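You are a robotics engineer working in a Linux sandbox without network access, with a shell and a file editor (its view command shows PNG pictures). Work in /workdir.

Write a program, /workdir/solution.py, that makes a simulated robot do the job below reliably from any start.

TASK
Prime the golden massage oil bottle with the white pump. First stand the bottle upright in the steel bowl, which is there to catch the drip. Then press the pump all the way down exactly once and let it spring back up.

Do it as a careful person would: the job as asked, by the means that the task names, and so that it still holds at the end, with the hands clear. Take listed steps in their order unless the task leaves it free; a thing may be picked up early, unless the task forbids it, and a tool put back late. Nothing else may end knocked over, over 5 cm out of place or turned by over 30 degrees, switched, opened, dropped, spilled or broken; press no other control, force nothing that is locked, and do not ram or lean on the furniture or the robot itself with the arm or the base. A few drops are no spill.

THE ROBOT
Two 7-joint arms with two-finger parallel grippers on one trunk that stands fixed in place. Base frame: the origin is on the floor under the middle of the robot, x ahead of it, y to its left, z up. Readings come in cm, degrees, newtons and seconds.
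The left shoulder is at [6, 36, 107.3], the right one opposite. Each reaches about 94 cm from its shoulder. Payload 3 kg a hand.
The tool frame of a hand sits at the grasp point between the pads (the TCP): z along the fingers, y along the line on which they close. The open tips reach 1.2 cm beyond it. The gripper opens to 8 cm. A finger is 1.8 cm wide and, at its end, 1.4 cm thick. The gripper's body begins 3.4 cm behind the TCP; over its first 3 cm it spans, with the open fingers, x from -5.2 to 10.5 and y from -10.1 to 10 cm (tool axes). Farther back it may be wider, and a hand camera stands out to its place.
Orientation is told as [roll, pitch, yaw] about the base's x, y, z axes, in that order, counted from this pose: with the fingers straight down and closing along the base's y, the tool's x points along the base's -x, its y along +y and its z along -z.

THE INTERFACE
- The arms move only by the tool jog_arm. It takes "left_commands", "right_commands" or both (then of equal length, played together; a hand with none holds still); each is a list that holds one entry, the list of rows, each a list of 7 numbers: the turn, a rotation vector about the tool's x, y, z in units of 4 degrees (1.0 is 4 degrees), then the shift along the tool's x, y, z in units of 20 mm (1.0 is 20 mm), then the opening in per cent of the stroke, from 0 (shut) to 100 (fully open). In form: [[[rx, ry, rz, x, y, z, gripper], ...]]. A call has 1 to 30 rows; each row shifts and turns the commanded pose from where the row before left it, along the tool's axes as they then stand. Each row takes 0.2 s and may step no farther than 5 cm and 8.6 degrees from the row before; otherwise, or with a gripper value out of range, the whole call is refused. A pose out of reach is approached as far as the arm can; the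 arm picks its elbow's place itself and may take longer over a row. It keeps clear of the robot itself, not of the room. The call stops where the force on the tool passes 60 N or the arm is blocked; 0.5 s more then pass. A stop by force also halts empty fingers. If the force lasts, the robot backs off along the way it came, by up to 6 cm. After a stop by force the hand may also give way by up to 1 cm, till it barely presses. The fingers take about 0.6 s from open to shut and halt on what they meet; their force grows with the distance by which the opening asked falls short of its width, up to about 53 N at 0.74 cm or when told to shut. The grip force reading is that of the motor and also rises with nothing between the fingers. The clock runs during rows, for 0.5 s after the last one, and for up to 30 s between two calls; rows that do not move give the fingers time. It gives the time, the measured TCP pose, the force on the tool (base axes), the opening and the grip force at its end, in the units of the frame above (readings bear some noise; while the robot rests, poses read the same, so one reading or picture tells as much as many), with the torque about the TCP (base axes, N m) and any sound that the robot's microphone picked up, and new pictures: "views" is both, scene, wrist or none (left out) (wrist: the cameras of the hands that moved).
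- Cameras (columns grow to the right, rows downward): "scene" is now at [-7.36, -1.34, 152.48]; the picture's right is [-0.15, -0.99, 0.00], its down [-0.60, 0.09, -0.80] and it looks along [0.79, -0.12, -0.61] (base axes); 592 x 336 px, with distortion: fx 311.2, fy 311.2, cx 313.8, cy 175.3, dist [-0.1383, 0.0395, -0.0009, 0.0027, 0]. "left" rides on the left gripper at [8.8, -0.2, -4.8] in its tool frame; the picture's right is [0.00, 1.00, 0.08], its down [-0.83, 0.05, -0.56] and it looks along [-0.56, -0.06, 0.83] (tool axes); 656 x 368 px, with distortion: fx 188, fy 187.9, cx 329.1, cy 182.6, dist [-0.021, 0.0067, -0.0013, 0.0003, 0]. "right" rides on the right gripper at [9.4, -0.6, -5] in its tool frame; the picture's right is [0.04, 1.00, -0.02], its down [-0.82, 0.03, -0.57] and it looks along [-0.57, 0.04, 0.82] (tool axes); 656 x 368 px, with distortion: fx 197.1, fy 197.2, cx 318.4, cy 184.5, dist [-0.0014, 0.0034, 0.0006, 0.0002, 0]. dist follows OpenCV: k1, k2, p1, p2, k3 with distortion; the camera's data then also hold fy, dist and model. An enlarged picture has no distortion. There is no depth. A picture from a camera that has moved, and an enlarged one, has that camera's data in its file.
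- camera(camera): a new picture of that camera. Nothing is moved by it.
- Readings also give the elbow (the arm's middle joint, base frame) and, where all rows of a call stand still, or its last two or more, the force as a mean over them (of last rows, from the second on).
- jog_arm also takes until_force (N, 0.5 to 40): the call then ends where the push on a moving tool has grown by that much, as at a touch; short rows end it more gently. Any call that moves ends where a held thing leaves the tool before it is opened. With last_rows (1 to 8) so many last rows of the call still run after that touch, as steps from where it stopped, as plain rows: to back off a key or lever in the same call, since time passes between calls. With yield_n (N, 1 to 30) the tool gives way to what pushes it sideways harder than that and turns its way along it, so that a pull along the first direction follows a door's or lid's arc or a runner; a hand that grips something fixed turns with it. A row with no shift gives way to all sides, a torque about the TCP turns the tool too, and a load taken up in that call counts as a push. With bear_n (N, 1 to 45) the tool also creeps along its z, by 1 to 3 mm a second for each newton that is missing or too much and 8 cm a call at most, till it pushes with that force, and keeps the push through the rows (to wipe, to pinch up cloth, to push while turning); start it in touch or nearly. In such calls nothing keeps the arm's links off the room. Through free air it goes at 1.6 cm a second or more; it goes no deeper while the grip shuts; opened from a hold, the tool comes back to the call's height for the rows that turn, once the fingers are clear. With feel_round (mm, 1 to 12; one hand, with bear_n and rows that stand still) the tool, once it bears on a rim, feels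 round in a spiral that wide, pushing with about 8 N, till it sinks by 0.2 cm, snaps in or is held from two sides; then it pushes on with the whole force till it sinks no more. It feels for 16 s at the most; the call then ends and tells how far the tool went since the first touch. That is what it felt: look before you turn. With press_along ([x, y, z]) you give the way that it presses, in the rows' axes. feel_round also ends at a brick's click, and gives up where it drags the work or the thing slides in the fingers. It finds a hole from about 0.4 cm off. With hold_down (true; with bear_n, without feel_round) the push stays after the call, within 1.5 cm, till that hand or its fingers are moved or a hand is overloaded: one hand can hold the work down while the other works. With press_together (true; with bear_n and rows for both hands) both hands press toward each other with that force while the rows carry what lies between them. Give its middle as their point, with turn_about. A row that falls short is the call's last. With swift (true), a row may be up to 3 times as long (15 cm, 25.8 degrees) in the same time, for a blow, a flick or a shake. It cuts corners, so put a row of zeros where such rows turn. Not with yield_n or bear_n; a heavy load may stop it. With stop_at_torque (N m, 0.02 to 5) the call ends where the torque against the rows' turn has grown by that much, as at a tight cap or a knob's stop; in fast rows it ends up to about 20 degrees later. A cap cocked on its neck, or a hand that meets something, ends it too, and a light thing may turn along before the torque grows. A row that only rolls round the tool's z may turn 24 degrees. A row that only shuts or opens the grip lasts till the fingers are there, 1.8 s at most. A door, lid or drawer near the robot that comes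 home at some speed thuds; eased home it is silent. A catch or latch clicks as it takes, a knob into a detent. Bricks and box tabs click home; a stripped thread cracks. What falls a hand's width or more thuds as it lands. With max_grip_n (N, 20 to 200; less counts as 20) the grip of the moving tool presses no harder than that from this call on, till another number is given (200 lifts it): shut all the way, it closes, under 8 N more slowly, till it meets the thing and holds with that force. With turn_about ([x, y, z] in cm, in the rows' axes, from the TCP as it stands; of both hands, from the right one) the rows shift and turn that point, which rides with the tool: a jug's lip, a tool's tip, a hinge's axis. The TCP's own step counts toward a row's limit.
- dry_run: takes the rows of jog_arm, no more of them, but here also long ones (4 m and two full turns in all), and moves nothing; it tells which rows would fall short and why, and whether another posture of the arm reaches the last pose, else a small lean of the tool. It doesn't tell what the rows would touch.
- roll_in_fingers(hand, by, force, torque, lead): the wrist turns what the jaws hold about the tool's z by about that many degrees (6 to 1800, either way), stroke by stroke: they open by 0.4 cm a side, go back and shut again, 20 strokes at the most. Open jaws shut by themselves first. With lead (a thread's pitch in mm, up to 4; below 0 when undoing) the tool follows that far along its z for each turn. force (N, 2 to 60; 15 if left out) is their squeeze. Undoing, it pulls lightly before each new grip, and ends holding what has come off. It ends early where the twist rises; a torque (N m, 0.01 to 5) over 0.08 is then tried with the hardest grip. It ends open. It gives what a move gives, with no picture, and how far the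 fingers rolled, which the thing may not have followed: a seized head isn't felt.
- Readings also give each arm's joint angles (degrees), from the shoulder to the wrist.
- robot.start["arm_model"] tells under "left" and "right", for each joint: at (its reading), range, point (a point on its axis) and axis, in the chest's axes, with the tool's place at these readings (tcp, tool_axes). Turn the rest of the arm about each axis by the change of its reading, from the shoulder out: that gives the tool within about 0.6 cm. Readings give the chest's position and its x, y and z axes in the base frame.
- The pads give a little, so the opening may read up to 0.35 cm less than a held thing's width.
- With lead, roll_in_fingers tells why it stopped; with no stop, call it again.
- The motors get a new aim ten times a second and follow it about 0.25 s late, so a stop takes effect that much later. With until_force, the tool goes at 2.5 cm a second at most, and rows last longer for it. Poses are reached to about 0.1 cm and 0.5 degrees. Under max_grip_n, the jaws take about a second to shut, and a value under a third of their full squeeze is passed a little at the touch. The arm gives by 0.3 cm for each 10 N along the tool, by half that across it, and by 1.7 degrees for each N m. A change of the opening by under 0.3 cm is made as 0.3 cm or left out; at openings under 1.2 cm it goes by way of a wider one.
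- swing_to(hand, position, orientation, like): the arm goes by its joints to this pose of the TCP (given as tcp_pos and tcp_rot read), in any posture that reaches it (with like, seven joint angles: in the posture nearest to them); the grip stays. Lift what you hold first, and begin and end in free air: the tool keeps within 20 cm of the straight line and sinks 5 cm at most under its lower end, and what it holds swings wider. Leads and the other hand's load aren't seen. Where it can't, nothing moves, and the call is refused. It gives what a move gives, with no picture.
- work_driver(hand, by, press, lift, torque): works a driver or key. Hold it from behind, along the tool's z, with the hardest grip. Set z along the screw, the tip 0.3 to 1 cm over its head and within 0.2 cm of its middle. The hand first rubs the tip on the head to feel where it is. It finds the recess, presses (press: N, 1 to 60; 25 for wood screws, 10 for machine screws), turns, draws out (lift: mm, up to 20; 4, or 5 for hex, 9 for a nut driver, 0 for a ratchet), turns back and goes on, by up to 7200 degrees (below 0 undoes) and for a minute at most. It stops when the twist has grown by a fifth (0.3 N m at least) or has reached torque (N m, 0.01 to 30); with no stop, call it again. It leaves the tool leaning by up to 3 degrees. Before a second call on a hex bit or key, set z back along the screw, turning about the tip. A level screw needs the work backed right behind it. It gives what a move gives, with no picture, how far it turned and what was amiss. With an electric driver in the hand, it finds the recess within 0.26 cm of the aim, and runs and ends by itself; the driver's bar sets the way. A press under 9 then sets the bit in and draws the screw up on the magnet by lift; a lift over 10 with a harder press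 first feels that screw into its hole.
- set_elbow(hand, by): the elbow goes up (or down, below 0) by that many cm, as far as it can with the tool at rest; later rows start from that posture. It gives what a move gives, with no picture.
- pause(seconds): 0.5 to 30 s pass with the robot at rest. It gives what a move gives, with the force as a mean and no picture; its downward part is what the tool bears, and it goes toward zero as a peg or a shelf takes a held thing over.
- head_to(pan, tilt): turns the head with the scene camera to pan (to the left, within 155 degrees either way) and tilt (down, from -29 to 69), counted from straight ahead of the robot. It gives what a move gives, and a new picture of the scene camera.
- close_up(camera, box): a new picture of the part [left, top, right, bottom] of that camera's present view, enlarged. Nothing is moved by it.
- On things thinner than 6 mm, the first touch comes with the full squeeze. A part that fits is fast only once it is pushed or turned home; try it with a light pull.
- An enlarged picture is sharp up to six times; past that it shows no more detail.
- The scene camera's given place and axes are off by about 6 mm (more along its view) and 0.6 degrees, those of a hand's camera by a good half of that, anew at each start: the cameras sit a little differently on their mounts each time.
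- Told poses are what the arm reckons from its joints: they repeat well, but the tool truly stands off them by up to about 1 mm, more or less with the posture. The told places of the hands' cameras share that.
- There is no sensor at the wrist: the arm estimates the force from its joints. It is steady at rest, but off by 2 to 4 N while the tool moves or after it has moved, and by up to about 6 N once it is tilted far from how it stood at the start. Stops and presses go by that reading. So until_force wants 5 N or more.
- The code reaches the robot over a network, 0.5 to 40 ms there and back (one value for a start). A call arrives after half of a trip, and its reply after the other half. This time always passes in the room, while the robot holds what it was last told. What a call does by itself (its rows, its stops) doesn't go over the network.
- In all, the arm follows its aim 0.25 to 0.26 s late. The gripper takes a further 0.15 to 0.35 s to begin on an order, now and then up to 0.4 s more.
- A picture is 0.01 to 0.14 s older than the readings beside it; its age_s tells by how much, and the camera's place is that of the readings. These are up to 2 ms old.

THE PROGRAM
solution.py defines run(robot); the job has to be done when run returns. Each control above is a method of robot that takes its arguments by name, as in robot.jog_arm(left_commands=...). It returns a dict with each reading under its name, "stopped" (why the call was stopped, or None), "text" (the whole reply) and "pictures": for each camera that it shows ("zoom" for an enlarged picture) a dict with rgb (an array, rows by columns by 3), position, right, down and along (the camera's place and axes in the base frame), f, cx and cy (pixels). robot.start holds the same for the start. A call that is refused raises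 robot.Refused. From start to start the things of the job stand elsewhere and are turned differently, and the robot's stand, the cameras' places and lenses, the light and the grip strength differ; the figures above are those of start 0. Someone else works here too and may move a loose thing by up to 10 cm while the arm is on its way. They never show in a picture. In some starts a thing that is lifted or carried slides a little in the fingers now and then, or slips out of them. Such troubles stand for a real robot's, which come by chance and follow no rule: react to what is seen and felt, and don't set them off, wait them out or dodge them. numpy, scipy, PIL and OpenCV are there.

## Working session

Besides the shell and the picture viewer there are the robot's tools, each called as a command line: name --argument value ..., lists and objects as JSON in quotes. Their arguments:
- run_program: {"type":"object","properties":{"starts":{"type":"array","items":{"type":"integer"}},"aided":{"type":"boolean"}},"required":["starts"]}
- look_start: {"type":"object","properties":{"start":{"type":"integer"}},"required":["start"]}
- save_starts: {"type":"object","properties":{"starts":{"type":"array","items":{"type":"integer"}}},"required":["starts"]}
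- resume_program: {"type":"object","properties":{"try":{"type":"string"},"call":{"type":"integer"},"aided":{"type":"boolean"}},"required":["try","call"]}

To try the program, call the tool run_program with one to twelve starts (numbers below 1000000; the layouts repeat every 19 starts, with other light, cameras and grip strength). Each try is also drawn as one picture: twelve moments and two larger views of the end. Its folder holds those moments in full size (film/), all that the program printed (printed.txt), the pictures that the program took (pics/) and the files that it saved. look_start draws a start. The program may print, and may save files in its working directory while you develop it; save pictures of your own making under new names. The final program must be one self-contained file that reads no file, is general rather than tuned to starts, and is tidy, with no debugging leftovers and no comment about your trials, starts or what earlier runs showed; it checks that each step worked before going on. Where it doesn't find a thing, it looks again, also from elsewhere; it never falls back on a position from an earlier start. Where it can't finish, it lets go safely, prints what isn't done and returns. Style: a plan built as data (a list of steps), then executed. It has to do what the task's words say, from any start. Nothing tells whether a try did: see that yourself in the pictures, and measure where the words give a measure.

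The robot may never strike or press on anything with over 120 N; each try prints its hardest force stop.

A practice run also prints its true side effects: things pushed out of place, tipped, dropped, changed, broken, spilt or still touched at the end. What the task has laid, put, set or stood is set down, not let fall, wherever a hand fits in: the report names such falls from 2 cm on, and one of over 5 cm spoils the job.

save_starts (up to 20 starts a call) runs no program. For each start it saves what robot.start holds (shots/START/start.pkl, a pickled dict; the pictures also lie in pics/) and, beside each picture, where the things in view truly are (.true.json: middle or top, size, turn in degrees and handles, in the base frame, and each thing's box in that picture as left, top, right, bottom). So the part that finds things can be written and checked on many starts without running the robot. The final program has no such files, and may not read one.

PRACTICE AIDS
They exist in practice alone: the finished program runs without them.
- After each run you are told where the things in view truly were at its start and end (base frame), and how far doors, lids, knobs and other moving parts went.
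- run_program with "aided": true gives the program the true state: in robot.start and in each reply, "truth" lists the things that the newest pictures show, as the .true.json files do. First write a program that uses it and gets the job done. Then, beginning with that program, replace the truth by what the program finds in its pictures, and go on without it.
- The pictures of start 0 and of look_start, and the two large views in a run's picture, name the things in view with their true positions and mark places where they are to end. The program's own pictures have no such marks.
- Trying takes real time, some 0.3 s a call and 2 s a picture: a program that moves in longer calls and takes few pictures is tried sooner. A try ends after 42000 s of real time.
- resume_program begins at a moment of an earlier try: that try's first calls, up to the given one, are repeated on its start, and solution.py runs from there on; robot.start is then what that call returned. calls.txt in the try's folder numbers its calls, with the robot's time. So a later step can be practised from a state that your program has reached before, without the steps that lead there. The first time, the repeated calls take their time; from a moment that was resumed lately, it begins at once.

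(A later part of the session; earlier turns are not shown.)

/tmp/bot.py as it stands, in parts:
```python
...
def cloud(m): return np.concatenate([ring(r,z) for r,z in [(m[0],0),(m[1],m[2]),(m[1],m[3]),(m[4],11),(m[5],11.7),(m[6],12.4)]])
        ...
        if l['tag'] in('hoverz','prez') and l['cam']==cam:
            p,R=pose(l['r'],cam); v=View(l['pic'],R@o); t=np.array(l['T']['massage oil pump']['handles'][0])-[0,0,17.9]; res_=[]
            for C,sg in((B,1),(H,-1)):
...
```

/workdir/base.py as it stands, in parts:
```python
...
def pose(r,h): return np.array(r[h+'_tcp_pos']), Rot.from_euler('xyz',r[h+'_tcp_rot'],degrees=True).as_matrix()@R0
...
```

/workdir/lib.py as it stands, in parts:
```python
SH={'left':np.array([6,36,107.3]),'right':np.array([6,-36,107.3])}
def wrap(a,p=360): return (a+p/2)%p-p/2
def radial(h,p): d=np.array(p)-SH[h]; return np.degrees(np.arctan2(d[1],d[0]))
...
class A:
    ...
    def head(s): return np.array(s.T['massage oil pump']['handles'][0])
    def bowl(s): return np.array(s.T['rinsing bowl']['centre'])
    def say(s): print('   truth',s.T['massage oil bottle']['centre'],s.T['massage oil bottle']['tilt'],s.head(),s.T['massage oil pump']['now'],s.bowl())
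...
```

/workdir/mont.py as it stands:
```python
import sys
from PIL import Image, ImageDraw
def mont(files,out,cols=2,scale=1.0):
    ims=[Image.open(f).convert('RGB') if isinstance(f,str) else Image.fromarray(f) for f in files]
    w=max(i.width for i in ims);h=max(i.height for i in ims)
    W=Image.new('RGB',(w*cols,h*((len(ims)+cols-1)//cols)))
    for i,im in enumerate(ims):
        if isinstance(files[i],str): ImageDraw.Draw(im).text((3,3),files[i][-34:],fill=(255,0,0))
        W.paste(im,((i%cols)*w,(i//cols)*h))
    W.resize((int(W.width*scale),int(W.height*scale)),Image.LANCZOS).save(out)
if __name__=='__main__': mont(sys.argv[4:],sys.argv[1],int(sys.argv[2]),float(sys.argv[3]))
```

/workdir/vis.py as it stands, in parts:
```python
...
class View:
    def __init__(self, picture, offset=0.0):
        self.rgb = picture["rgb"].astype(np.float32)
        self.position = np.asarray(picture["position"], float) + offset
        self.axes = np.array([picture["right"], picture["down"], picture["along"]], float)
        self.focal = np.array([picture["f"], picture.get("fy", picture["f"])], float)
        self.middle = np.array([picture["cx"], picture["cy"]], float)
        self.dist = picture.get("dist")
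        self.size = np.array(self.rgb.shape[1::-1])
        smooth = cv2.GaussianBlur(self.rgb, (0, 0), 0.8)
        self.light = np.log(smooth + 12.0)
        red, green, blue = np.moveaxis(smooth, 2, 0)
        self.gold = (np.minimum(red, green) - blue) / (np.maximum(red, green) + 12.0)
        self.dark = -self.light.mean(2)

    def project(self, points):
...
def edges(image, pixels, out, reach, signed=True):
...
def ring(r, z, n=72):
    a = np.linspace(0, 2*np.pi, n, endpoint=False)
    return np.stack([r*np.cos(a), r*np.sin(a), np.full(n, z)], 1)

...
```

View /tmp/m.png

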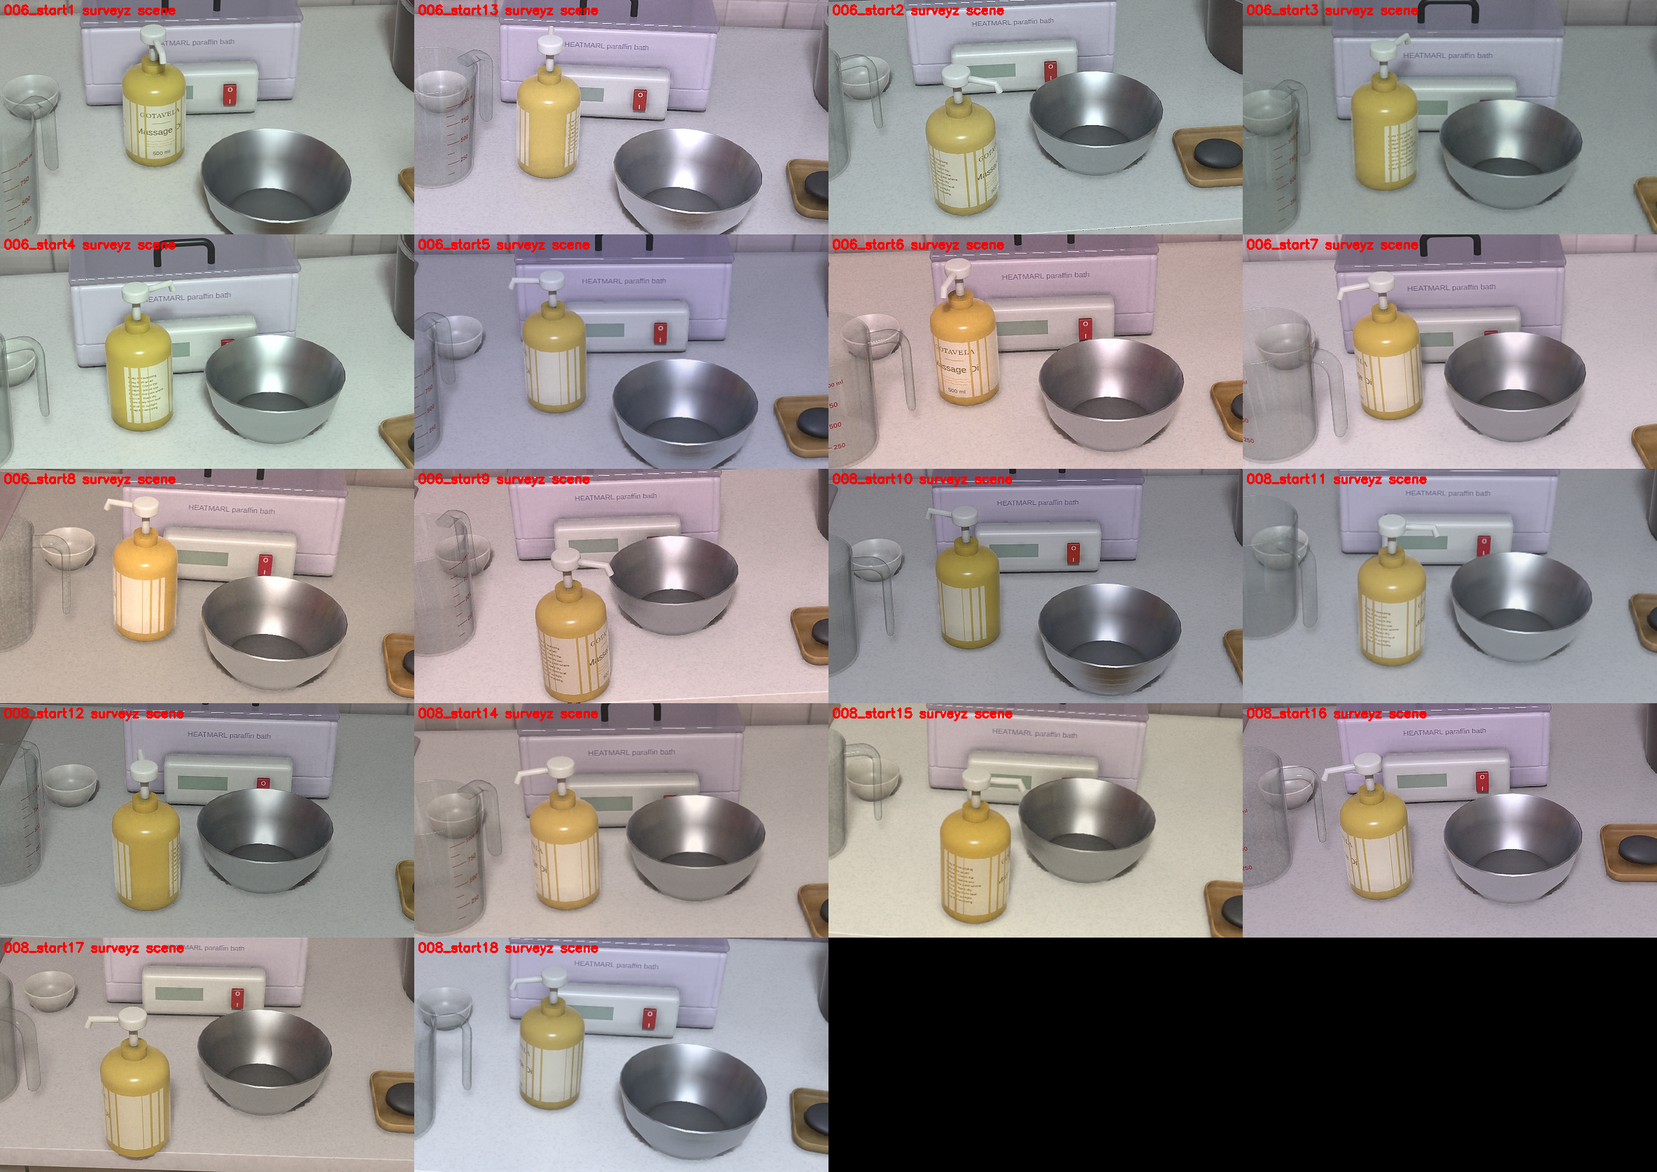

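```bash
cd /workdir && cp /tmp/off.pkl /tmp/pad.py /tmp/bot.py . 2>/dev/null; cat > dims.py <<'E'
import glob,pickle
from vis import *; from base import pose
off=pickle.load(open('off.pkl','rb'))
def fitring(data,r,z,signed=True,reaches=(10,5,3)):
    m=np.array([r,z])
    for reach in reaches:
        E=[]
        for v,t,im in data:
            C=ring(1,0,90); P=C*m[0]+[0,0,m[1]]+t; px=v.project(P); out=v.project(P+.01*C)-px
            tg=np.roll(px,-1,0)-np.roll(px,1,0); n=np.stack([-tg[:,1],tg[:,0]],1); n/=np.linalg.norm(n,axis=1)[:,None]; n*=np.sign((n*out).sum(1))[:,None]
            d,s=edges(im,px,n,reach,signed); E.append((px+d[:,None]*n,n,s>.03))
        f=lambda x:np.concatenate([((v.project(C*x[0]+[*o,x[1]]+t)-e)*n).sum(1)[k] for (v,t,_),(e,n,k),o in zip(data,E,x[2:].reshape(-1,2))])
        res=least_squares(f,np.r_[m,np.zeros(2*len(data))],loss='cauchy',f_scale=1.); m=res.x[:2]
        data=[(v,t+[*o,0],im) for (v,t,im),o in zip(data,res.x[2:].reshape(-1,2))]
    return m.round(3),np.median(abs(res.fun)).round(2),len(data)
B=[];H=[];W=[];F=[]
for (f,cam),o in off.items():
    if '008' not in f: continue
    L=pickle.load(open(f,'rb'))
    for l in L:
        if l['cam']!=cam: continue
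        p,R=pose(l['r'],cam); 
        t=np.array(l['T']['massage oil pump']['handles'][0])-[0,0,17.9]; b=l['T']['rinsing bowl']; w=np.array([*b['centre'][:2],b['foot_top_z'][0]])
        if l['tag'] in('hoverz','prez'):
            v=View(l['pic'],R@o); B.append((v,t,v.gold)); H.append((v,t,-v.gold))
        if l['tag'] in('bowl','hover','pre','at'):
            v=View(l['pic'],R@o); W.append((v,w,v.dark))
print('body',fitring(B,4,10.6,reaches=(14,5,3)));print('head',fitring(H,1.56,17.75,reaches=(14,5,3)));print('rim',fitring(W,8.5,7.05,reaches=(4,3,2)));print('floor',fitring(W,5.1,.5,False,reaches=(4,3,2)))
E
python dims.py
```

```text
body (array([ 3.89 , 10.705]), np.float64(0.31), 28)
head (array([ 1.586, 17.586]), np.float64(0.32), 28)
rim (array([8.154, 7.214]), np.float64(0.42), 54)
floor (array([5.004, 0.451]), np.float64(0.18), 54)
```

```bash
cd /workdir && cat > see.py <<'E'
from dataclasses import dataclass

import cv2
import numpy as np
from scipy.ndimage import gaussian_filter1d, map_coordinates
from scipy.optimize import least_squares

UP = np.array([0.0, 0.0, 1.0])
HEAD_TOP = 17.9
SHOULDER = 11.5
MIN_EDGE = 0.03


def rings(*profile):
    """Points on level circles round an upright axis, each given as (radius, height)."""
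    angle = np.linspace(0, 2 * np.pi, 72, endpoint=False)
    return np.concatenate([np.stack([r * np.cos(angle), r * np.sin(angle), np.full(72, z)], 1)
                           for r, z in profile])


def grid(*ranges):
    """All combinations of the given (low, high, step) ranges."""
    axes = [np.arange(low, high + step / 2, step) for low, high, step in ranges]
    return np.stack(np.meshgrid(*axes, indexing="ij"), -1).reshape(-1, len(axes))


@dataclass(frozen=True)
class Shape:
    """A convex part, told from the foot of its thing, and the look that sets it off."""
    cloud: np.ndarray
    look: str
    either_way: bool = False


BODY = Shape(rings((3.8, 0), (3.9, 0.2), (3.9, 10.6), (3.8, 11), (3.25, 11.7), (1.8, 12.4)), "gold")
HEAD = Shape(rings((1.586, 16.8), (1.586, 17.6)), "pale")
RIM = Shape(rings((8.25, 7.1)), "dark")
FLOOR = Shape(rings((5.0, 0.45)), "dark", either_way=True)


class View:
    """One picture with its camera, and the looks of its pixels."""

    def __init__(self, picture, offset=0.0):
        self.position = np.asarray(picture["position"], float) + offset
        self.axes = np.array([picture["right"], picture["down"], picture["along"]], float)
        self.focal = np.array([picture["f"], picture.get("fy", picture["f"])], float)
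        self.middle = np.array([picture["cx"], picture["cy"]], float)
        self.dist = picture.get("dist")
        self.size = np.array(picture["rgb"].shape[1::-1])
        rgb = cv2.GaussianBlur(picture["rgb"].astype(np.float32), (0, 0), 0.8) + 12.0
        red, green, blue = np.moveaxis(rgb, 2, 0)
        gold = (np.minimum(red, green) - blue) / np.maximum(red, green)
        self.looks = {"gold": gold, "pale": -gold, "dark": -np.log(rgb).mean(2),
                      "tint": 1 - rgb.min(2) / rgb.max(2)}

    def project(self, points):
        local = (np.asarray(points, float) - self.position) @ self.axes.T
        depth = np.maximum(local[..., 2], 1e-3)
        x, y = np.clip(local[..., 0] / depth, -3, 3), np.clip(local[..., 1] / depth, -3, 3)
        if self.dist is not None:
            k1, k2, p1, p2, k3 = self.dist
            r2 = x * x + y * y
            gain = 1 + r2 * (k1 + r2 * (k2 + r2 * k3))
            x, y = (x * gain + 2 * p1 * x * y + p2 * (r2 + 2 * x * x),
                    y * gain + 2 * p2 * x * y + p1 * (r2 + 2 * y * y))
        return np.stack([x, y], -1) * self.focal + self.middle

    def pixels_per_cm(self, point):
        return self.focal[0] / max((point - self.position) @ self.axes[2], 1.0)

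    def sample(self, look, pixels):
        """The look at these pixels; NaN outside the picture."""
        return map_coordinates(self.looks[look], [pixels[..., 1], pixels[..., 0]], order=1, cval=np.nan)

    def normals(self, points, tangents):
        along = self.project(points + 0.01 * tangents) - self.project(points)
        along /= np.linalg.norm(along, axis=-1, keepdims=True) + 1e-12
        return np.stack([-along[..., 1], along[..., 0]], -1)

    def outline(self, cloud, place, count):
        """Evenly spread points of the cloud's outline and their outward directions in the picture."""
        pixels = self.project(cloud + place)
        hull = cv2.convexHull(pixels.astype(np.float32), clockwise=True, returnPoints=False).ravel()
        hull = np.append(hull, hull[0])
        run = np.append(0, np.cumsum(np.linalg.norm(np.diff(pixels[hull], axis=0), axis=1) + 1e-9))
        at = (np.arange(count) + 0.5) / count * run[-1]
        side = np.searchsorted(run, at) - 1
        tangents = cloud[hull[side + 1]] - cloud[hull[side]]
        points = cloud[hull[side]] + tangents * ((at - run[side]) / np.diff(run)[side])[:, None]
        return points, self.normals(points + place, tangents)

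    def contrast(self, look, points, outward, gap):
        """By how much the look is stronger just inside these outline points than just outside."""
        pixels = self.project(points)
        return np.nan_to_num(self.sample(look, pixels - gap * outward) - self.sample(look, pixels + gap * outward))

    def edges(self, look, points, outward, reach, either_way=False):
        """The edge pixel next to each outline point, and whether there is a clear edge at all."""
        pixels = self.project(points)
        steps = np.arange(-reach - 2, reach + 2.01, 0.5)
        profile = self.sample(look, pixels[:, None] + steps[:, None] * outward[:, None])
        drop = np.nan_to_num(-2 * gaussian_filter1d(profile, 1.5, axis=1, order=1))
        if either_way:
            drop = np.abs(drop)
        best = np.argmax((drop * np.exp(-0.35 * (steps / reach) ** 2))[:, 3:-3], 1) + 3
        before, peak, after = (drop[np.arange(len(best)), best + i] for i in (-1, 0, 1))
        between = np.clip(0.5 * (before - after) / np.minimum(before - 2 * peak + after, -1e-9), -1, 1)
        return pixels + (steps[best] + 0.5 * between)[:, None] * outward, peak > MIN_EDGE


def seek(view, shape, cells, shifts, keep=4):
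    """The places, among cells plus shifts, where the shape's outline stands out most; best first."""
    found = []
    for cell in cells:
        points, outward = view.outline(shape.cloud, cell, 48)
        gap = max(1.5, 0.6 * view.pixels_per_cm(cell + points[0]))
        contrast = view.contrast(shape.look, points + cell + shifts[:, None], outward, gap)
        score = np.clip(contrast, -0.2, 0.3).mean(1)
        found.append((score.max(), cell + shifts[score.argmax()]))
    places = []
    for _, place in sorted(found, key=lambda entry: -entry[0]):
        if len(places) < keep and all(np.linalg.norm(place - other) > 4 for other in places):
            places.append(place)
    return places


@dataclass
class Match:
    """A shape laid on a picture: its foot, its size against the model, and the share of its outline seen."""
    place: np.ndarray
    scale: float
    share: float


def match(views, shape, guess, scale=1.0, free="xyz", reach=0.8):
    """Lay the shape's outline on the edges near it; free names what may change (s: the scale)."""
    state = np.append(guess, scale)
    index = ["xyzs".index(name) for name in free]
    for width in (reach, reach / 2, reach / 4, reach / 6):
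        targets = []
        for view in views:
            points, outward = view.outline(shape.cloud * state[3], state[:3], 120)
            near = max(2.0, width * view.pixels_per_cm(state[:3] + points[0]))
            edge, clear = view.edges(shape.look, points + state[:3], outward, near, shape.either_way)
            targets.append((view, points[clear] / state[3], edge[clear], outward[clear]))

        def gaps(values):
            state[index] = values
            return np.concatenate([((view.project(points * state[3] + state[:3]) - edge) * outward).sum(1)
                                   for view, points, edge, outward in targets])

        if len(gaps(state[index])) < 15:
            return Match(np.array(guess), scale, 0.0)
        left = gaps(least_squares(gaps, state[index], loss="cauchy", f_scale=max(0.7, near / 4)).x)
    return Match(state[:3], state[3], (np.abs(left) < max(1.2, near / 2)).sum() / (120 * len(views)))
E
cat > t1.py <<'E'
import glob,pickle,json,time
from see import *
def data():
    for f in sorted(glob.glob('runs/00[68]_*/log.pkl')):
        L=pickle.load(open(f,'rb')); T=L[0]['T']; yield f[5:-8],L[0]['pic'],T,L[1]['pic']
    for d in sorted(glob.glob('shots/*')):
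        S=pickle.load(open(d+'/start.pkl','rb')); T=json.load(open(glob.glob(d+'/pics/*scene*.true.json')[0]))
        T=T if isinstance(T,list) else T['things']
        yield d,S['pictures']['scene'],{t['name']:t for t in T},None
def foot(t): return np.array([*t['centre'][:2],t['foot_top_z'][0]])
if __name__=='__main__':
  for n,pic,T,z in data():
    t0=time.time(); v=View(pic)
    cells=grid((40,110,4),(-60,60,4),(75,105,5))
    g=v.sample('gold',v.project(cells[:,None]+grid((-1,1,2),(-1,1,2),(11.5,11.5,1))))
    cells=cells[(np.nan_to_num(g)>.2).any(1)]
    P=seek(v,BODY,cells,grid((-1.6,1.6,.8),(-1.75,1.75,.5),(0,0,1)))
    if 'massage oil bottle' not in T: print(n,'not in view'); continue
    t=foot(T['massage oil bottle']); s=f"{n} {len(cells)} {(P[0]-t).round(1)} g{v.sample('gold',v.project([t+[-2.5,0,11.5]]))[0]:.2f}"
    if z:
        zv=View(z); m=match([zv],BODY,P[0]); s+=f" {(m.place-t).round(1)} {m.share:.2f}"
        w=foot(T['rinsing bowl'])
        Q=seek(v,RIM,grid((40,110,8),(-60,60,8),(m.place[2],m.place[2],1)),grid((-4,4,.7),(-4,4,.5),(0,0,1)))
        m2=match([zv],RIM,Q[0],free='xys'); s+=f" | {(Q[0]-w).round(1)} {(m2.place-w).round(1)} {m2.scale:.3f} {m2.share:.2f}"
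    print(s,round(time.time()-t0,1))
E
python t1.py
```

```text
006_start1 162 [-0.4 -0.4 -0.5] g0.43 [-0.4 -0.4 -0.7] 0.62 | [ 0.  -0.2 -0.7] [-0.4 -0.4 -0.7] 1.010 0.77 0.3
006_start13 75 [ 0.1  0.8 -1.6] g0.32 [-0.2  0.7 -1.4] 0.55 | [ -5.2 -34.2  -1.4] [ -5.2 -34.2  -1.4] 1.000 0.00 0.2
006_start2 128 [-2.8  0.2  3.2] g0.28 [0.4 0.5 0.1] 0.73 | [0.  1.  0.1] [0.3 0.6 0.1] 1.004 0.73 0.3
006_start3 181 [ 0.1  0.6 -0.1] g0.36 [-0.1  0.5  0.2] 0.72 | [0.2 0.9 0.2] [-0.3  0.4  0.2] 1.016 0.76 0.3
006_start4 183 [-0.5  0.2  0. ] g0.46 [-0.1  0.1 -0.6] 0.91 | [ 0.6  0.7 -0.6] [ 0.2  0.1 -0.6] 1.013 0.72 0.3
006_start5 48 [-0.6  0.8 -1.1] g0.32 [-0.2  0.7 -1.3] 0.93 | [ 0.6  0.7 -1.3] [-0.2  0.6 -1.3] 1.007 0.69 0.2
006_start6 138 [ 1.6  0.4 -0.2] g0.28 [0.7 0.4 0.4] 0.55 | [39.6  7.1  0.4] [39.8  6.1  0.4] 0.986 0.19 0.3
006_start7 136 [ 3.2  0.8 -1.3] g0.29 [ 0.8  0.2 -0. ] 0.57 | [ 1.1  0.9 -0. ] [ 0.6  0.1 -0. ] 1.016 0.75 0.3
006_start8 183 [ 1.4  0.1 -0.8] g0.32 [ 1.   0.  -0.4] 0.74 | [ 1.6  0.3 -0.4] [ 0.8 -0.  -0.4] 1.015 0.72 0.3
006_start9 83 [ 1.2  0.2 -1.1] g0.29 [ 0.5 -0.1 -0.5] 0.53 | [ 1.1  0.5 -0.5] [ 0.6 -0.1 -0.5] 1.014 0.80 0.3
008_start10 168 [ 0.9  0.3 -1.2] g0.42 [-0.1 -0.1 -0.7] 0.88 | [ 0.4  0.4 -0.7] [-0.1 -0.  -0.7] 1.002 0.73 0.3
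008_start11 49 [-4.1 -0.4  4. ] g0.29 [-0.6 -0.6  1. ] 0.82 | [ -7.  -36.2   1. ] [ -7.  -36.2   1. ] 1.000 0.00 0.2
008_start12 224 [ 3.   0.7 -2. ] g0.39 [ 0.8  0.3 -0.6] 0.75 | [ 0.6  0.4 -0.6] [ 0.8  0.2 -0.6] 1.018 0.82 0.3
008_start14 133 [ 1.  -0.7 -0.9] g0.31 [-1.  -0.9  0.4] 0.63 | [-1.1 -0.3  0.4] [-1.1 -0.9  0.4] 1.003 0.70 0.3
008_start15 223 [ 2.1  0.6 -1.7] g0.40 [-0.4  0.5  0.3] 0.71 | [-0.1  0.7  0.3] [-0.6  0.4  0.3] 1.017 0.73 0.3
008_start16 101 [-3.8  0.2  3.1] g0.34 [ 0.1  0.9 -0.3] 0.75 | [ 0.4  1.5 -0.3] [ 0.3  0.9 -0.3] 1.012 0.72 0.3
008_start17 173 [ 0.4  0.5 -0.1] g0.35 [ 0.3  0.7 -0.2] 0.76 | [ 0.6  1.2 -0.2] [ 0.4  0.7 -0.2] 1.017 0.75 0.3
008_start18 73 [ 1.5  0.  -0.4] g0.27 [0.4 0.1 0.1] 0.72 | [0.3 0.5 0.1] [0.  0.1 0.1] 1.014 0.82 0.3
008_start20 60 [ 1.2  0.6 -0.5] g0.24 [ 1.   0.6 -0.3] 0.56 | [ 1.4  0.8 -0.3] [ 0.7  0.5 -0.3] 1.014 0.78 0.2
008_start23 131 [-2.1  0.2  0. ] g0.31 [-0.2  0.5 -1.4] 0.78 | [-0.1  0.7 -1.4] [-0.6  0.4 -1.4] 1.009 0.57 0.3
008_start3 207 [ 0.1  0.6 -0.1] g0.36 [-0.1  0.5  0.2] 0.74 | [0.2 0.9 0.2] [-0.3  0.4  0.2] 1.016 0.78 0.3
008_start6 144 [ 1.6  0.4 -0.2] g0.27 [0.7 0.4 0.4] 0.58 | [0.3 0.6 0.4] [0.3 0.2 0.4] 1.020 0.73 0.3
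shots/0 182 [-0.7  1.5 -0.9] g0.40 0.1
shots/1 198 [-0.4 -0.4 -0.5] g0.44 0.1
shots/10 132 [ 0.9  0.3 -1.2] g0.42 0.1
shots/1000 231 [-5.   0.2  3. ] g0.41 0.1
shots/1001 169 [ 4.1 -1.2 -1.6] g0.28 0.1
shots/1002 58 [ 0.2  0.2 -0.9] g0.30 0.0
shots/1003 51 [ 2.9  0.6 -1.7] g0.30 0.0
shots/1004 191 [ 1.8 -1.3 -1.9] g0.37 0.1
shots/1005 150 [ 0.4  0.5 -0.1] g0.33 0.1
shots/1006 178 [-5.7  0.5  4.6] g0.34 0.1
shots/1007 167 [ 0.9 -0.5 -0.9] g0.33 0.1
shots/1008 174 [-0.4 -0.4 -0.5] g0.35 0.1
shots/1009 179 [-1.2 -0.3  3.2] g0.38 0.1
shots/11 54 [-4.1 -0.4  4. ] g0.30 0.0
shots/12 230 [ 3.   0.7 -2. ] g0.37 0.1
shots/13 82 [ 0.1  0.8 -1.6] g0.33 0.1
shots/14 88 [ 1.8 -0.2 -0.9] g0.29 0.1
shots/15 210 [-4.3  0.6  3.3] g0.38 0.1
shots/16 87 [-4.6  0.2  3.1] g0.34 0.1
shots/17 160 [ 0.4  0.5 -0.1] g0.34 0.1
shots/18 51 [ 1.5  0.  -0.4] g0.26 0.0
shots/19 272 [ 1.7 -0.  -0.9] g0.38 0.1
shots/2 110 [-2.8 -0.3  3.2] g0.26 0.1
shots/3 190 [ 0.1  0.6 -0.1] g0.37 0.1
shots/4 213 [-1.3  0.2  0. ] g0.46 0.1
shots/5 40 [-0.6  0.8 -1.1] g0.32 0.0
shots/50010 124 [-2.8  0.7  3.2] g0.32 0.1
shots/50011 208 [ 0.9 -0.4 -0.1] g0.34 0.1
shots/50012 216 [-0.5 -0.2  0. ] g0.40 0.1
shots/50013 109 [ 1.   1.8 -1.1] g0.30 0.1
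shots/50014 117 [ 0.8  0.9 -0.2] g0.28 0.1
shots/6 114 [ 1.6  0.4 -0.2] g0.28 0.1
shots/7 109 [-4.  -0.8  3.7] g0.30 0.1
shots/8 206 [ 1.4  0.1 -0.8] g0.35 0.1
shots/9 80 [ 1.2  0.2 -1.1] g0.28 0.1
shots/900015 77 [-0.5  0.2  0. ] g0.28 0.1
shots/900016 91 [ 1.8 -1.2 -1.1] g0.34 0.1
shots/900017 201 [ 1.6  0.9 -0.2] g0.30 0.1
shots/900018 157 [ 0.8  1.2 -1.3] g0.35 0.1
shots/900019 61 [-0.2  0.6 -0.8] g0.34 0.0
```

```bash
cd /workdir && cat > t2.py <<'E'
from t1 import *
def scores(view,shape,cells,shifts,lo,hi,gp,tint):
    found=[]
    for cell in cells:
        points,outward=view.outline(shape.cloud,cell,48)
        gap=max(1.0,gp*view.pixels_per_cm(cell+points[0]))
        c=view.contrast(shape.look,points+cell+shifts[:,None],outward,gap)
        s=np.clip(c,lo,hi)/hi
        if tint==1: s=np.sort(s.reshape(len(s),8,6).mean(2),1)[:,:6]
        s=s.mean(1)
        found.append((s.max(),*(cell+shifts[s.argmax()])))
    return np.array(found)
D=[(n,View(p),T) for n,p,T,z in data() if 'rinsing bowl' in T]
for lo,hi,gp,ti in [(-.2,.3,.6,0),(-.1,.1,.4,0),(-.2,.1,.4,0),(-.2,.1,.4,1),(-.15,.15,.4,1),(-.1,.06,.4,0)]:
    M=[]
    for n,v,T in D:
        w=foot(T['rinsing bowl']); F=scores(v,RIM,grid((40,110,8),(-60,60,8),(w[2],w[2],1)),grid((-4,4,.5),(-4,4,.4),(0,0,1)),lo,hi,gp,ti)
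        near=np.linalg.norm(F[:,1:]-w,axis=1)<4
        M.append((F[near,0].max() if near.any() else 0,F[~near,0].max()))
    M=np.array(M); print(lo,hi,gp,ti,np.sort(M[:,0]-M[:,1])[:8].round(2),np.median(M,0).round(2))
for lo,hi,gp,ti in [(-.2,.3,.6,0),(-.2,.1,.4,0),(-.2,.1,.4,1),(-.15,.15,.4,1)]:
    M=[]
    for n,v,T in D[::2]:
        w=foot(T['massage oil bottle']); F=scores(v,BODY,grid((40,110,4),(-60,60,4),(80,100,5)),grid((-1.6,1.6,.8),(-1.75,1.75,.5),(0,0,1)),lo,hi,gp,ti)
        near=np.linalg.norm(v.project(F[:,1:]+[0,0,6])-v.project(w+[0,0,6]),axis=1)<15
        M.append((F[near,0].max(),F[~near,0].max()))
    M=np.array(M); print(lo,hi,gp,ti,np.sort(M[:,0]-M[:,1])[:8].round(2),np.median(M,0).round(2))
E
time python t2.py
```

```text
-0.2 0.3 0.6 0 [-0.06 -0.05 -0.05 -0.03 -0.02 -0.02 -0.01 -0.  ] [0.75 0.64]
-0.1 0.1 0.4 0 [-0.5  -0.25 -0.22 -0.21 -0.19 -0.18 -0.17 -0.16] [0.75 0.82]
-0.2 0.1 0.4 0 [-0.9  -0.84 -0.83 -0.81 -0.42 -0.32 -0.31 -0.28] [0.68 0.82]
-0.2 0.1 0.4 1 [-0.87 -0.79 -0.78 -0.75 -0.72 -0.48 -0.42 -0.41] [0.57 0.76]
-0.15 0.15 0.4 1 [-0.3  -0.23 -0.2  -0.19 -0.18 -0.18 -0.16 -0.15] [0.66 0.66]
-0.1 0.06 0.4 0 [-0.94 -0.89 -0.88 -0.88 -0.87 -0.87 -0.83 -0.49] [0.7  0.88]
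-0.2 0.3 0.6 0 [0.18 0.2  0.24 0.25 0.26 0.26 0.29 0.29] [0.67 0.3 ]
-0.2 0.1 0.4 0 [0.28 0.31 0.31 0.33 0.36 0.39 0.4  0.4 ] [0.96 0.48]
-0.2 0.1 0.4 1 [0.36 0.39 0.43 0.43 0.46 0.5  0.53 0.54] [0.94 0.34]
-0.15 0.15 0.4 1 [0.29 0.31 0.34 0.35 0.39 0.41 0.42 0.46] [0.82 0.25]
real	4m4.815s
user	4m4.673s
sys	0m0.220s
```

```bash
cd /workdir && cat > t2.py <<'E'
from t1 import *
def scores(view,shape,cells,shifts,g0,mode):
    found=[]
    im=view.looks[shape.look]; gy,gx=np.gradient(im); n=np.maximum(np.hypot(gx,gy),g0); view.looks['gx']=gx/n; view.looks['gy']=gy/n
    for cell in cells:
        points,o=view.outline(shape.cloud,cell,48)
        px=view.project(points+cell+shifts[:,None]); a,b=np.nan_to_num(view.sample('gx',px)),np.nan_to_num(view.sample('gy',px))
        nn=a*o[:,0]+b*o[:,1]; tt=a*o[:,1]-b*o[:,0]
        s=[nn**2-tt**2,np.clip(abs(nn)-2*abs(tt),0,1),abs(nn)-abs(tt)][mode].mean(1)
        found.append((s.max(),*(cell+shifts[s.argmax()])))
    return np.array(found)
D=[(n,View(p),T) for n,p,T,z in data() if 'rinsing bowl' in T]
def one(a):
    M=[]
    for n,v,T in D:
        w=foot(T['rinsing bowl']); F=scores(v,RIM,grid((40,110,8),(-60,60,8),(w[2],w[2],1)),grid((-4,4,.5),(-4,4,.4),(0,0,1)),*a)
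        near=np.linalg.norm(F[:,1:]-w,axis=1)<4
        M.append((F[near,0].max() if near.any() else 0,F[~near,0].max()))
    M=np.array(M); print(a,np.sort(M[:,0]-M[:,1])[:8].round(2),np.median(M,0).round(2))
from multiprocessing import Pool
Pool(6).map(one,[(.03,0),(.03,1),(.03,2),(.06,0),(.06,1),(.06,2)])
E
nproc; time python t2.py
```

```text
2
(0.03, 2) [0.09 0.09 0.1  0.11 0.12 0.15 0.17 0.17] [0.77 0.54]
(0.06, 0) [0.12 0.15 0.17 0.19 0.19 0.21 0.22 0.23] [0.84 0.55]
(0.03, 0) [0.09 0.1  0.1  0.1  0.13 0.14 0.17 0.18] [0.85 0.59]
(0.06, 1) [0.17 0.17 0.17 0.18 0.18 0.18 0.19 0.19] [0.69 0.42]
(0.03, 1) [0.11 0.14 0.15 0.15 0.16 0.16 0.16 0.17] [0.69 0.45]
(0.06, 2) [0.1  0.14 0.14 0.15 0.16 0.21 0.21 0.21] [0.77 0.5 ]
real	1m1.503s
user	1m59.322s
sys	0m0.999s
```

```bash
cd /workdir && for s in 10 11 12 14 15 16 17 18 20 23 3 6; do echo "== $s $(grep -h '^cand' runs/008_start$s/out.txt | grep every | tail -1 | cut -c1-70)"; grep -h '^\[' runs/008_start$s/out.txt; done; python - <<'E'
import pickle
S=pickle.load(open('shots/0/start.pkl','rb')); print(S['arm_model']['left']['range'],S['arm_model']['right']['range']); print([k for k in S])
E
grep -h -E '^(down|open|back|low|press|up)' runs/008_start12/out.txt | cut -c1-150
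```

```text
== 10 cand [1.8, 'right', 42.0, 28.0, 68.5, 10.0, 27.0] every row is in reac
[-124.2, -42.9, 144.7, 72.5, 38.3, 46.2, -209.0]
[-104.0, -9.1, 124.9, 108.0, 12.4, 39.2, -188.2]
== 11 cand [4.7, 'left', -45.0, 28.0, 68.5, -15.0, 46.0] every row is in rea
[-135.3, -13.7, 162.9, 106.4, 19.3, 34.8, -209.1]
== 12 cand [0.7, 'right', 27.0, 28.0, 63.7, -5.0, 19.0] every row is in reac
[-7.0, 37.0, 50.5, 88.6, -44.8, 43.6, -149.5]
[-24.8, 29.1, 57.5, 87.9, -33.8, 49.5, -162.1]
== 14 cand [7.9, 'right', 53.0, 40.0, 67.3, 20.0, 54.0] every row is in reac
[-6.1, 55.0, 56.3, 74.3, -42.5, 33.6, -184.2]
[-16.7, 35.4, 50.5, 83.4, -42.9, 36.3, -157.2]
== 15 cand [8.3, 'left', -51.0, 46.0, 68.6, -20.0, 43.0] every row is in rea
[-27.5, 33.8, 60.7, 111.9, -36.0, 9.8, -180.1]
[12.1, 48.1, 40.6, 59.8, -42.5, 36.6, -161.6]
== 16 cand [5.4, 'right', 60.0, 28.0, 64.7, 20.0, 47.0] every row is in reac
[-9.1, 47.2, 64.3, 86.1, -43.2, 46.1, -180.3]
[-38.5, 21.9, 75.4, 103.4, -31.9, 45.6, -160.4]
== 17 cand [3.3, 'right', 51.0, 28.0, 56.5, 15.0, 38.0] every row is in reac
[-18.4, 26.5, 57.9, 109.9, -26.5, 30.1, -179.7]
[-29.6, 16.3, 55.2, 103.2, -21.1, 40.3, -166.7]
== 18 cand [6.8, 'right', 45.0, 34.0, 57.7, 20.0, 54.0] every row is in reac
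[-27.6, 31.9, 56.9, 106.2, -28.0, 25.1, -185.4]
[-104.2, 16.8, 120.5, 127.3, -29.4, 29.9, -159.4]
== 20 cand [8.9, 'right', 23.0, 22.0, 70.7, -10.0, 9.0] every row is in reac
[-121.0, -50.5, 136.5, 62.5, 33.6, 56.6, -182.5]
[-89.9, 4.2, 114.1, 115.3, -5.5, 44.4, -176.4]
== 23 cand [2.0, 'left', -32.0, 34.0, 68.3, -10.0, 26.0] every row is in rea
[-17.6, 38.9, 47.8, 91.2, -37.8, 30.5, -169.2]
[6.4, 46.2, 44.9, 61.7, -40.0, 50.0, -163.8]
== 3 cand [3.6, 'left', -29.0, 46.0, 68.4, -5.0, 5.0] every row is in reach
[-9.3, 43.7, 39.8, 85.0, -47.9, 17.7, -157.5]
[8.5, 49.6, 42.0, 60.4, -45.6, 35.3, -159.9]
== 6 cand [0.4, 'left', -16.0, 22.0, 66.5, 0.0, 2.0] every row is in reach
[-119.1, -35.3, 125.4, 94.1, 39.5, 45.9, -202.5]
[-116.5, -39.2, 129.6, 70.2, 35.1, 62.1, -195.8]
[[-164.0, 164.0], [-99.0, 99.0], [-164.0, 164.0], [6.0, 174.0], [-164.0, 164.0], [-33.0, 179.0], [-209.0, 119.0]] [[-164.0, 164.0], [-99.0, 99.0], [-164.0, 164.0], [6.0, 174.0], [-164.0, 164.0], [-33.0, 179.0], [-209.0, 119.0]]
['stopped', 'text', 'time_s', 'left_tcp_pos', 'left_tcp_rot', 'left_wrist_force', 'left_wrist_torque', 'left_width', 'left_gripper_force', 'left_joint angles', 'left_elbow', 'right_tcp_pos', 'right_tcp_rot', 'right_wrist_force', 'right_wrist_torque', 'right_width', 'right_gripper_force', 'right_joint angles', 'right_elbow', 'chest position', 'chest axes', 'head pan, tilt', 'pictures', 'arm_model']
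low 35.6 right [75.33, -9.38, 109.38] [-0.3, 28.0, -159.4] F [-1.6, -0.9, -4.4] w 1.03 30.2 None []
down 36.9 right [75.42, -9.44, 109.04] [-0.3, 28.0, -159.5] F [0.3, 0.7, -5.2] w 1.02 29.8 None []
down 38.2 right [75.42, -9.43, 108.84] [-0.4, 28.0, -159.5] F [1.9, 0.1, -5.1] w 1.01 29.7 None []
down 39.5 right [75.36, -9.43, 108.58] [-0.3, 28.0, -159.5] F [0.2, -0.6, -2.2] w 1.0 29.5 None []
down 40.8 right [75.43, -9.42, 108.39] [-0.3, 28.0, -159.5] F [-0.3, 1.1, -3.7] w 0.99 30.1 None []
down 42.1 right [75.37, -9.37, 108.3] [-0.3, 28.2, -159.4] F [1.6, 1.1, 1.7] w 0.98 30.0 None []
open 44.3 right [75.39, -9.46, 108.23] [0.1, 28.0, -159.2] F [-0.7, -1.3, -1.6] w 7.95 0.0 None []
back 46.4 right [72.45, -10.63, 114.1] [0.1, 27.9, -158.9] F [1.6, -0.6, -5.1] w 7.96 0.1 None []
press 51.4 right [69.27, -8.66, 117.39] [-0.4, 28.1, -159.3] F [1.5, 1.7, -4.5] w 1.04 30.3 None []
press 52.9 right [69.27, -8.62, 116.88] [0.1, 27.9, -159.1] F [-0.4, 0.0, -3.8] w 1.03 29.9 None []
press 54.4 right [69.26, -8.62, 116.37] [0.1, 27.9, -159.1] F [-1.5, -1.8, -4.5] w 1.02 29.8 None []
press 55.9 right [69.26, -8.61, 115.87] [0.1, 27.9, -159.1] F [0.9, 0.7, -4.1] w 1.02 29.7 None []
press 57.4 right [69.25, -8.62, 115.37] [0.1, 27.9, -159.1] F [-0.9, 2.2, -3.9] w 1.01 29.7 None []
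press 58.9 right [69.25, -8.62, 114.83] [0.1, 27.9, -159.1] F [-1.3, 0.8, -3.9] w 1.0 29.7 None []
press 60.4 right [69.24, -8.61, 114.45] [0.0, 27.6, -159.1] F [-0.8, 0.0, 1.1] w 0.98 30.4 None []
press 61.9 right [69.18, -8.6, 114.0] [-0.2, 27.5, -159.2] F [-0.5, 0.8, 0.2] w 0.97 30.0 None []
press 63.4 right [69.23, -8.63, 113.36] [0.1, 27.9, -159.1] F [0.8, 0.2, -3.5] w 0.96 30.2 None []
press 64.9 right [69.23, -8.64, 112.85] [0.1, 27.9, -159.1] F [0.6, 0.3, -4.5] w 0.96 30.0 None []
press 66.4 right [69.25, -8.65, 112.38] [0.1, 27.9, -159.1] F [-0.4, 0.3, -5.0] w 0.96 29.6 None []
press 67.9 right [69.18, -8.61, 111.88] [0.1, 27.9, -159.1] F [0.0, 0.2, -5.2] w 0.96 30.2 None []
up 70.8 right [69.21, -8.63, 119.87] [0.1, 27.9, -159.1] F [-1.0, -0.3, -5.2] w 0.95 30.2 None []
```

```bash
cd /workdir && cat base.py lib.py > /tmp/bl.py && cat >> /tmp/bl.py <<'E'
import glob,json
def st(h,p,az,t):
    a,t=np.radians(az),np.radians(t); z=np.array([np.cos(a)*np.sin(t),np.sin(a)*np.sin(t),-np.cos(t)]); d=np.array(p)-20.7*z-SH[h]; a=d@z
    return np.hypot(a,np.linalg.norm(d-a*z)-8.8)
for tilts in [(22,28,34,40,46),(22,28,34,40,46,52,58)]:
  for x in (66,74,78,82,86,90):
    row=[]
    for y in (-15,-8,0,8,15,22):
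        b=np.array([x,y,91+17.9]); ok=np.zeros(72,bool); noz=np.arange(72)*5
        for h in SH:
            for d in range(-60,61,5):
                az=radial(h,b)+d; off=abs(wrap(az-noz))
                for t in tilts:
                    if max(st(h,b+[0,0,7],az,t),st(h,b-[0,0,2.5],az,t))<71.3: ok|=(off<=min(60,20+t))|((off>=165)&(t<=22))
        row.append(round(ok.mean(),2))
    print(x,*row)
seen={}
for d in glob.glob('shots/*'):
    T=json.load(open(glob.glob(d+'/pics/*scene*.true.json')[0])); T=T if isinstance(T,list) else T['things']; T={t['name']:t for t in T}
    s=int(d[6:]); seen.setdefault(s%19,[]).append((T['massage oil bottle']['centre'][:2],int(wrap(T['massage oil bottle']['yaw']-90))))
for k in sorted(seen): print(k,seen[k])
E
python /tmp/bl.py
```

```text
66 1.0 1.0 1.0 1.0 1.0 1.0
74 1.0 1.0 1.0 1.0 1.0 1.0
78 1.0 1.0 1.0 1.0 1.0 1.0
82 1.0 0.97 0.79 0.97 1.0 1.0
86 0.81 0.61 0.65 0.61 0.81 0.94
90 0.56 0.5 0.0 0.5 0.56 0.61
66 1.0 1.0 1.0 1.0 1.0 1.0
74 1.0 1.0 1.0 1.0 1.0 1.0
78 1.0 1.0 1.0 1.0 1.0 1.0
82 1.0 0.97 0.82 0.97 1.0 1.0
86 0.81 0.69 0.71 0.69 0.81 0.94
90 0.61 0.56 0.57 0.56 0.61 0.64
0 [([71.1, 3.8], -20), ([71.1, 3.8], -20), ([71.1, 3.8], -20)]
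1 [([76.4, 2.1], -166), ([76.4, 2.1], -166)]
2 [([61.2, 10.6], -107), ([61.2, 10.6], -107), ([61.2, 10.6], -107)]
3 [([81.5, 3.1], -34), ([81.5, 3.1], -34)]
4 [([78.1, 6.5], -58), ([78.1, 6.5], -58), ([78.1, 6.6], -58)]
5 [([78.2, 5.5], 87), ([78.2, 5.5], 87), ([78.2, 5.5], 87)]
6 [([80.8, 14.3], 166), ([80.8, 14.3], 166), ([80.8, 14.3], 166)]
7 [([76.0, 13.0], 112), ([76.0, 13.0], 112)]
8 [([76.2, -1.3], 70), ([76.2, -1.3], 70)]
9 [([66.0, 11.6], -105)]
10 [([75.1, 7.9], 69)]
11 [([68.1, 0.7], -91)]
12 [([70.6, 5.1], 8), ([70.6, 5.1], 8)]
13 [([80.7, -5.1], -4), ([80.7, -5.1], -4)]
14 [([76.6, 9.5], 107), ([76.6, 9.4], 107)]
15 [([67.5, -1.3], -94), ([67.5, -1.3], -94)]
16 [([65.4, 13.1], 107), ([65.4, 13.1], 107)]
17 [([62.0, 4.7], 89), ([62.0, 4.7], 89)]
18 [([71.3, -5.3], 99), ([71.3, -5.3], 99)]
```

```bash
cd /workdir && cat > t3.py <<'E'
import glob,pickle
from see import *; from base import pose
off=pickle.load(open('off.pkl','rb'))
A=[]
for (f,cam),o in off.items():
    if '008' not in f: continue
    L=[l for l in pickle.load(open(f,'rb')) if l['cam']==cam]
    for i,l in enumerate(L):
        if l['tag']!='prez': continue
        vs=[View(k['pic'],pose(k['r'],cam)[1]@o) for k in (L[i-2],l)]; t=np.array(l['T']['massage oil pump']['handles'][0]); g=t-[0,0,17.9]
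        row=[]
        for sh in (HEAD,BODY):
            for V,fr in (([vs[0]],'xyz'),([vs[1]],'xyz'),(vs,'xyzs')):
                m=match(V,sh,g,free=fr,reach=.4); row+=[(m.place+[0,0,17.9*m.scale]-t)[2]]
            row+=[m.scale,m.share]
        k=L[i+1]; v=View(k['pic'],pose(k['r'],cam)[1]@o); m=match([v],BODY,g,reach=.8); row+=[*(m.place-g),m.share]
        print(f[5:-8],np.round(row,2).tolist()); A.append(row)
print(np.median(A,0).round(3).tolist(),np.std(A,0).round(3).tolist())
E
python t3.py
```

```text
008_start10 [0.17, 0.08, -0.11, 1.02, 0.92, 0.15, 0.1, 0.03, 1.01, 0.94, -0.02, 0.01, -0.1, 0.46]
008_start11 [-0.01, 0.07, -0.55, 1.05, 0.69, 0.05, 0.14, 0.13, 1.0, 0.8, 0.04, 0.08, -0.11, 0.71]
008_start12 [-0.04, -0.1, -0.26, 1.01, 0.88, 0.03, 0.07, 0.13, 0.99, 0.94, -0.01, -0.06, -0.02, 0.43]
008_start14 [-0.03, -0.05, 0.23, 0.98, 0.62, 0.1, 0.06, -0.02, 1.01, 0.68, 0.01, 0.04, -0.11, 0.62]
008_start15 [-0.16, -0.06, 0.15, 0.98, 0.92, 0.02, 0.02, 0.04, 1.0, 0.95, -0.02, 0.14, -0.16, 0.63]
008_start16 [-0.01, -0.05, 0.18, 0.98, 0.78, -0.0, 0.01, -0.06, 1.0, 0.84, -0.09, -0.13, -0.15, 0.45]
008_start17 [0.05, 0.02, 0.01, 1.0, 0.92, 0.35, 0.24, 0.04, 1.02, 0.82, -0.0, 0.13, 0.18, 0.48]
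008_start18 [-0.14, -0.15, -0.58, 1.03, 0.79, 0.0, -0.02, -0.17, 1.01, 0.85, -0.01, 0.06, -0.23, 0.62]
008_start20 [0.06, 0.03, 0.01, 1.0, 0.92, -0.01, 0.02, 0.09, 0.99, 0.74, 0.0, 0.0, 0.0, 0.0]
008_start20 [-0.01, 0.07, -0.15, 1.02, 0.87, -0.05, 0.05, -0.09, 1.0, 0.69, -0.05, -0.13, -0.18, 0.54]
008_start23 [0.06, 0.01, -0.02, 1.0, 0.92, 0.1, 0.13, 0.13, 1.0, 0.87, -0.02, -0.13, 0.06, 0.62]
008_start3 [-0.11, -0.06, -0.05, 1.0, 0.81, 0.13, 0.13, 0.25, 0.99, 0.92, 0.05, -0.01, -0.17, 0.64]
008_start6 [0.07, 0.01, -0.35, 1.03, 0.83, -0.0, -0.03, 0.28, 0.99, 0.56, 0.0, 0.0, 0.0, 0.0]
008_start6 [0.01, -0.02, -0.7, 1.06, 0.73, -0.01, -0.04, 0.04, 1.0, 0.67, -0.07, 0.05, -0.12, 0.41]
[-0.009, -0.005, -0.079, 1.009, 0.85, 0.026, 0.055, 0.041, 0.999, 0.831, -0.012, 0.003, -0.113, 0.508] [0.085, 0.068, 0.283, 0.023, 0.095, 0.098, 0.077, 0.12, 0.008, 0.117, 0.036, 0.086, 0.106, 0.213]
```

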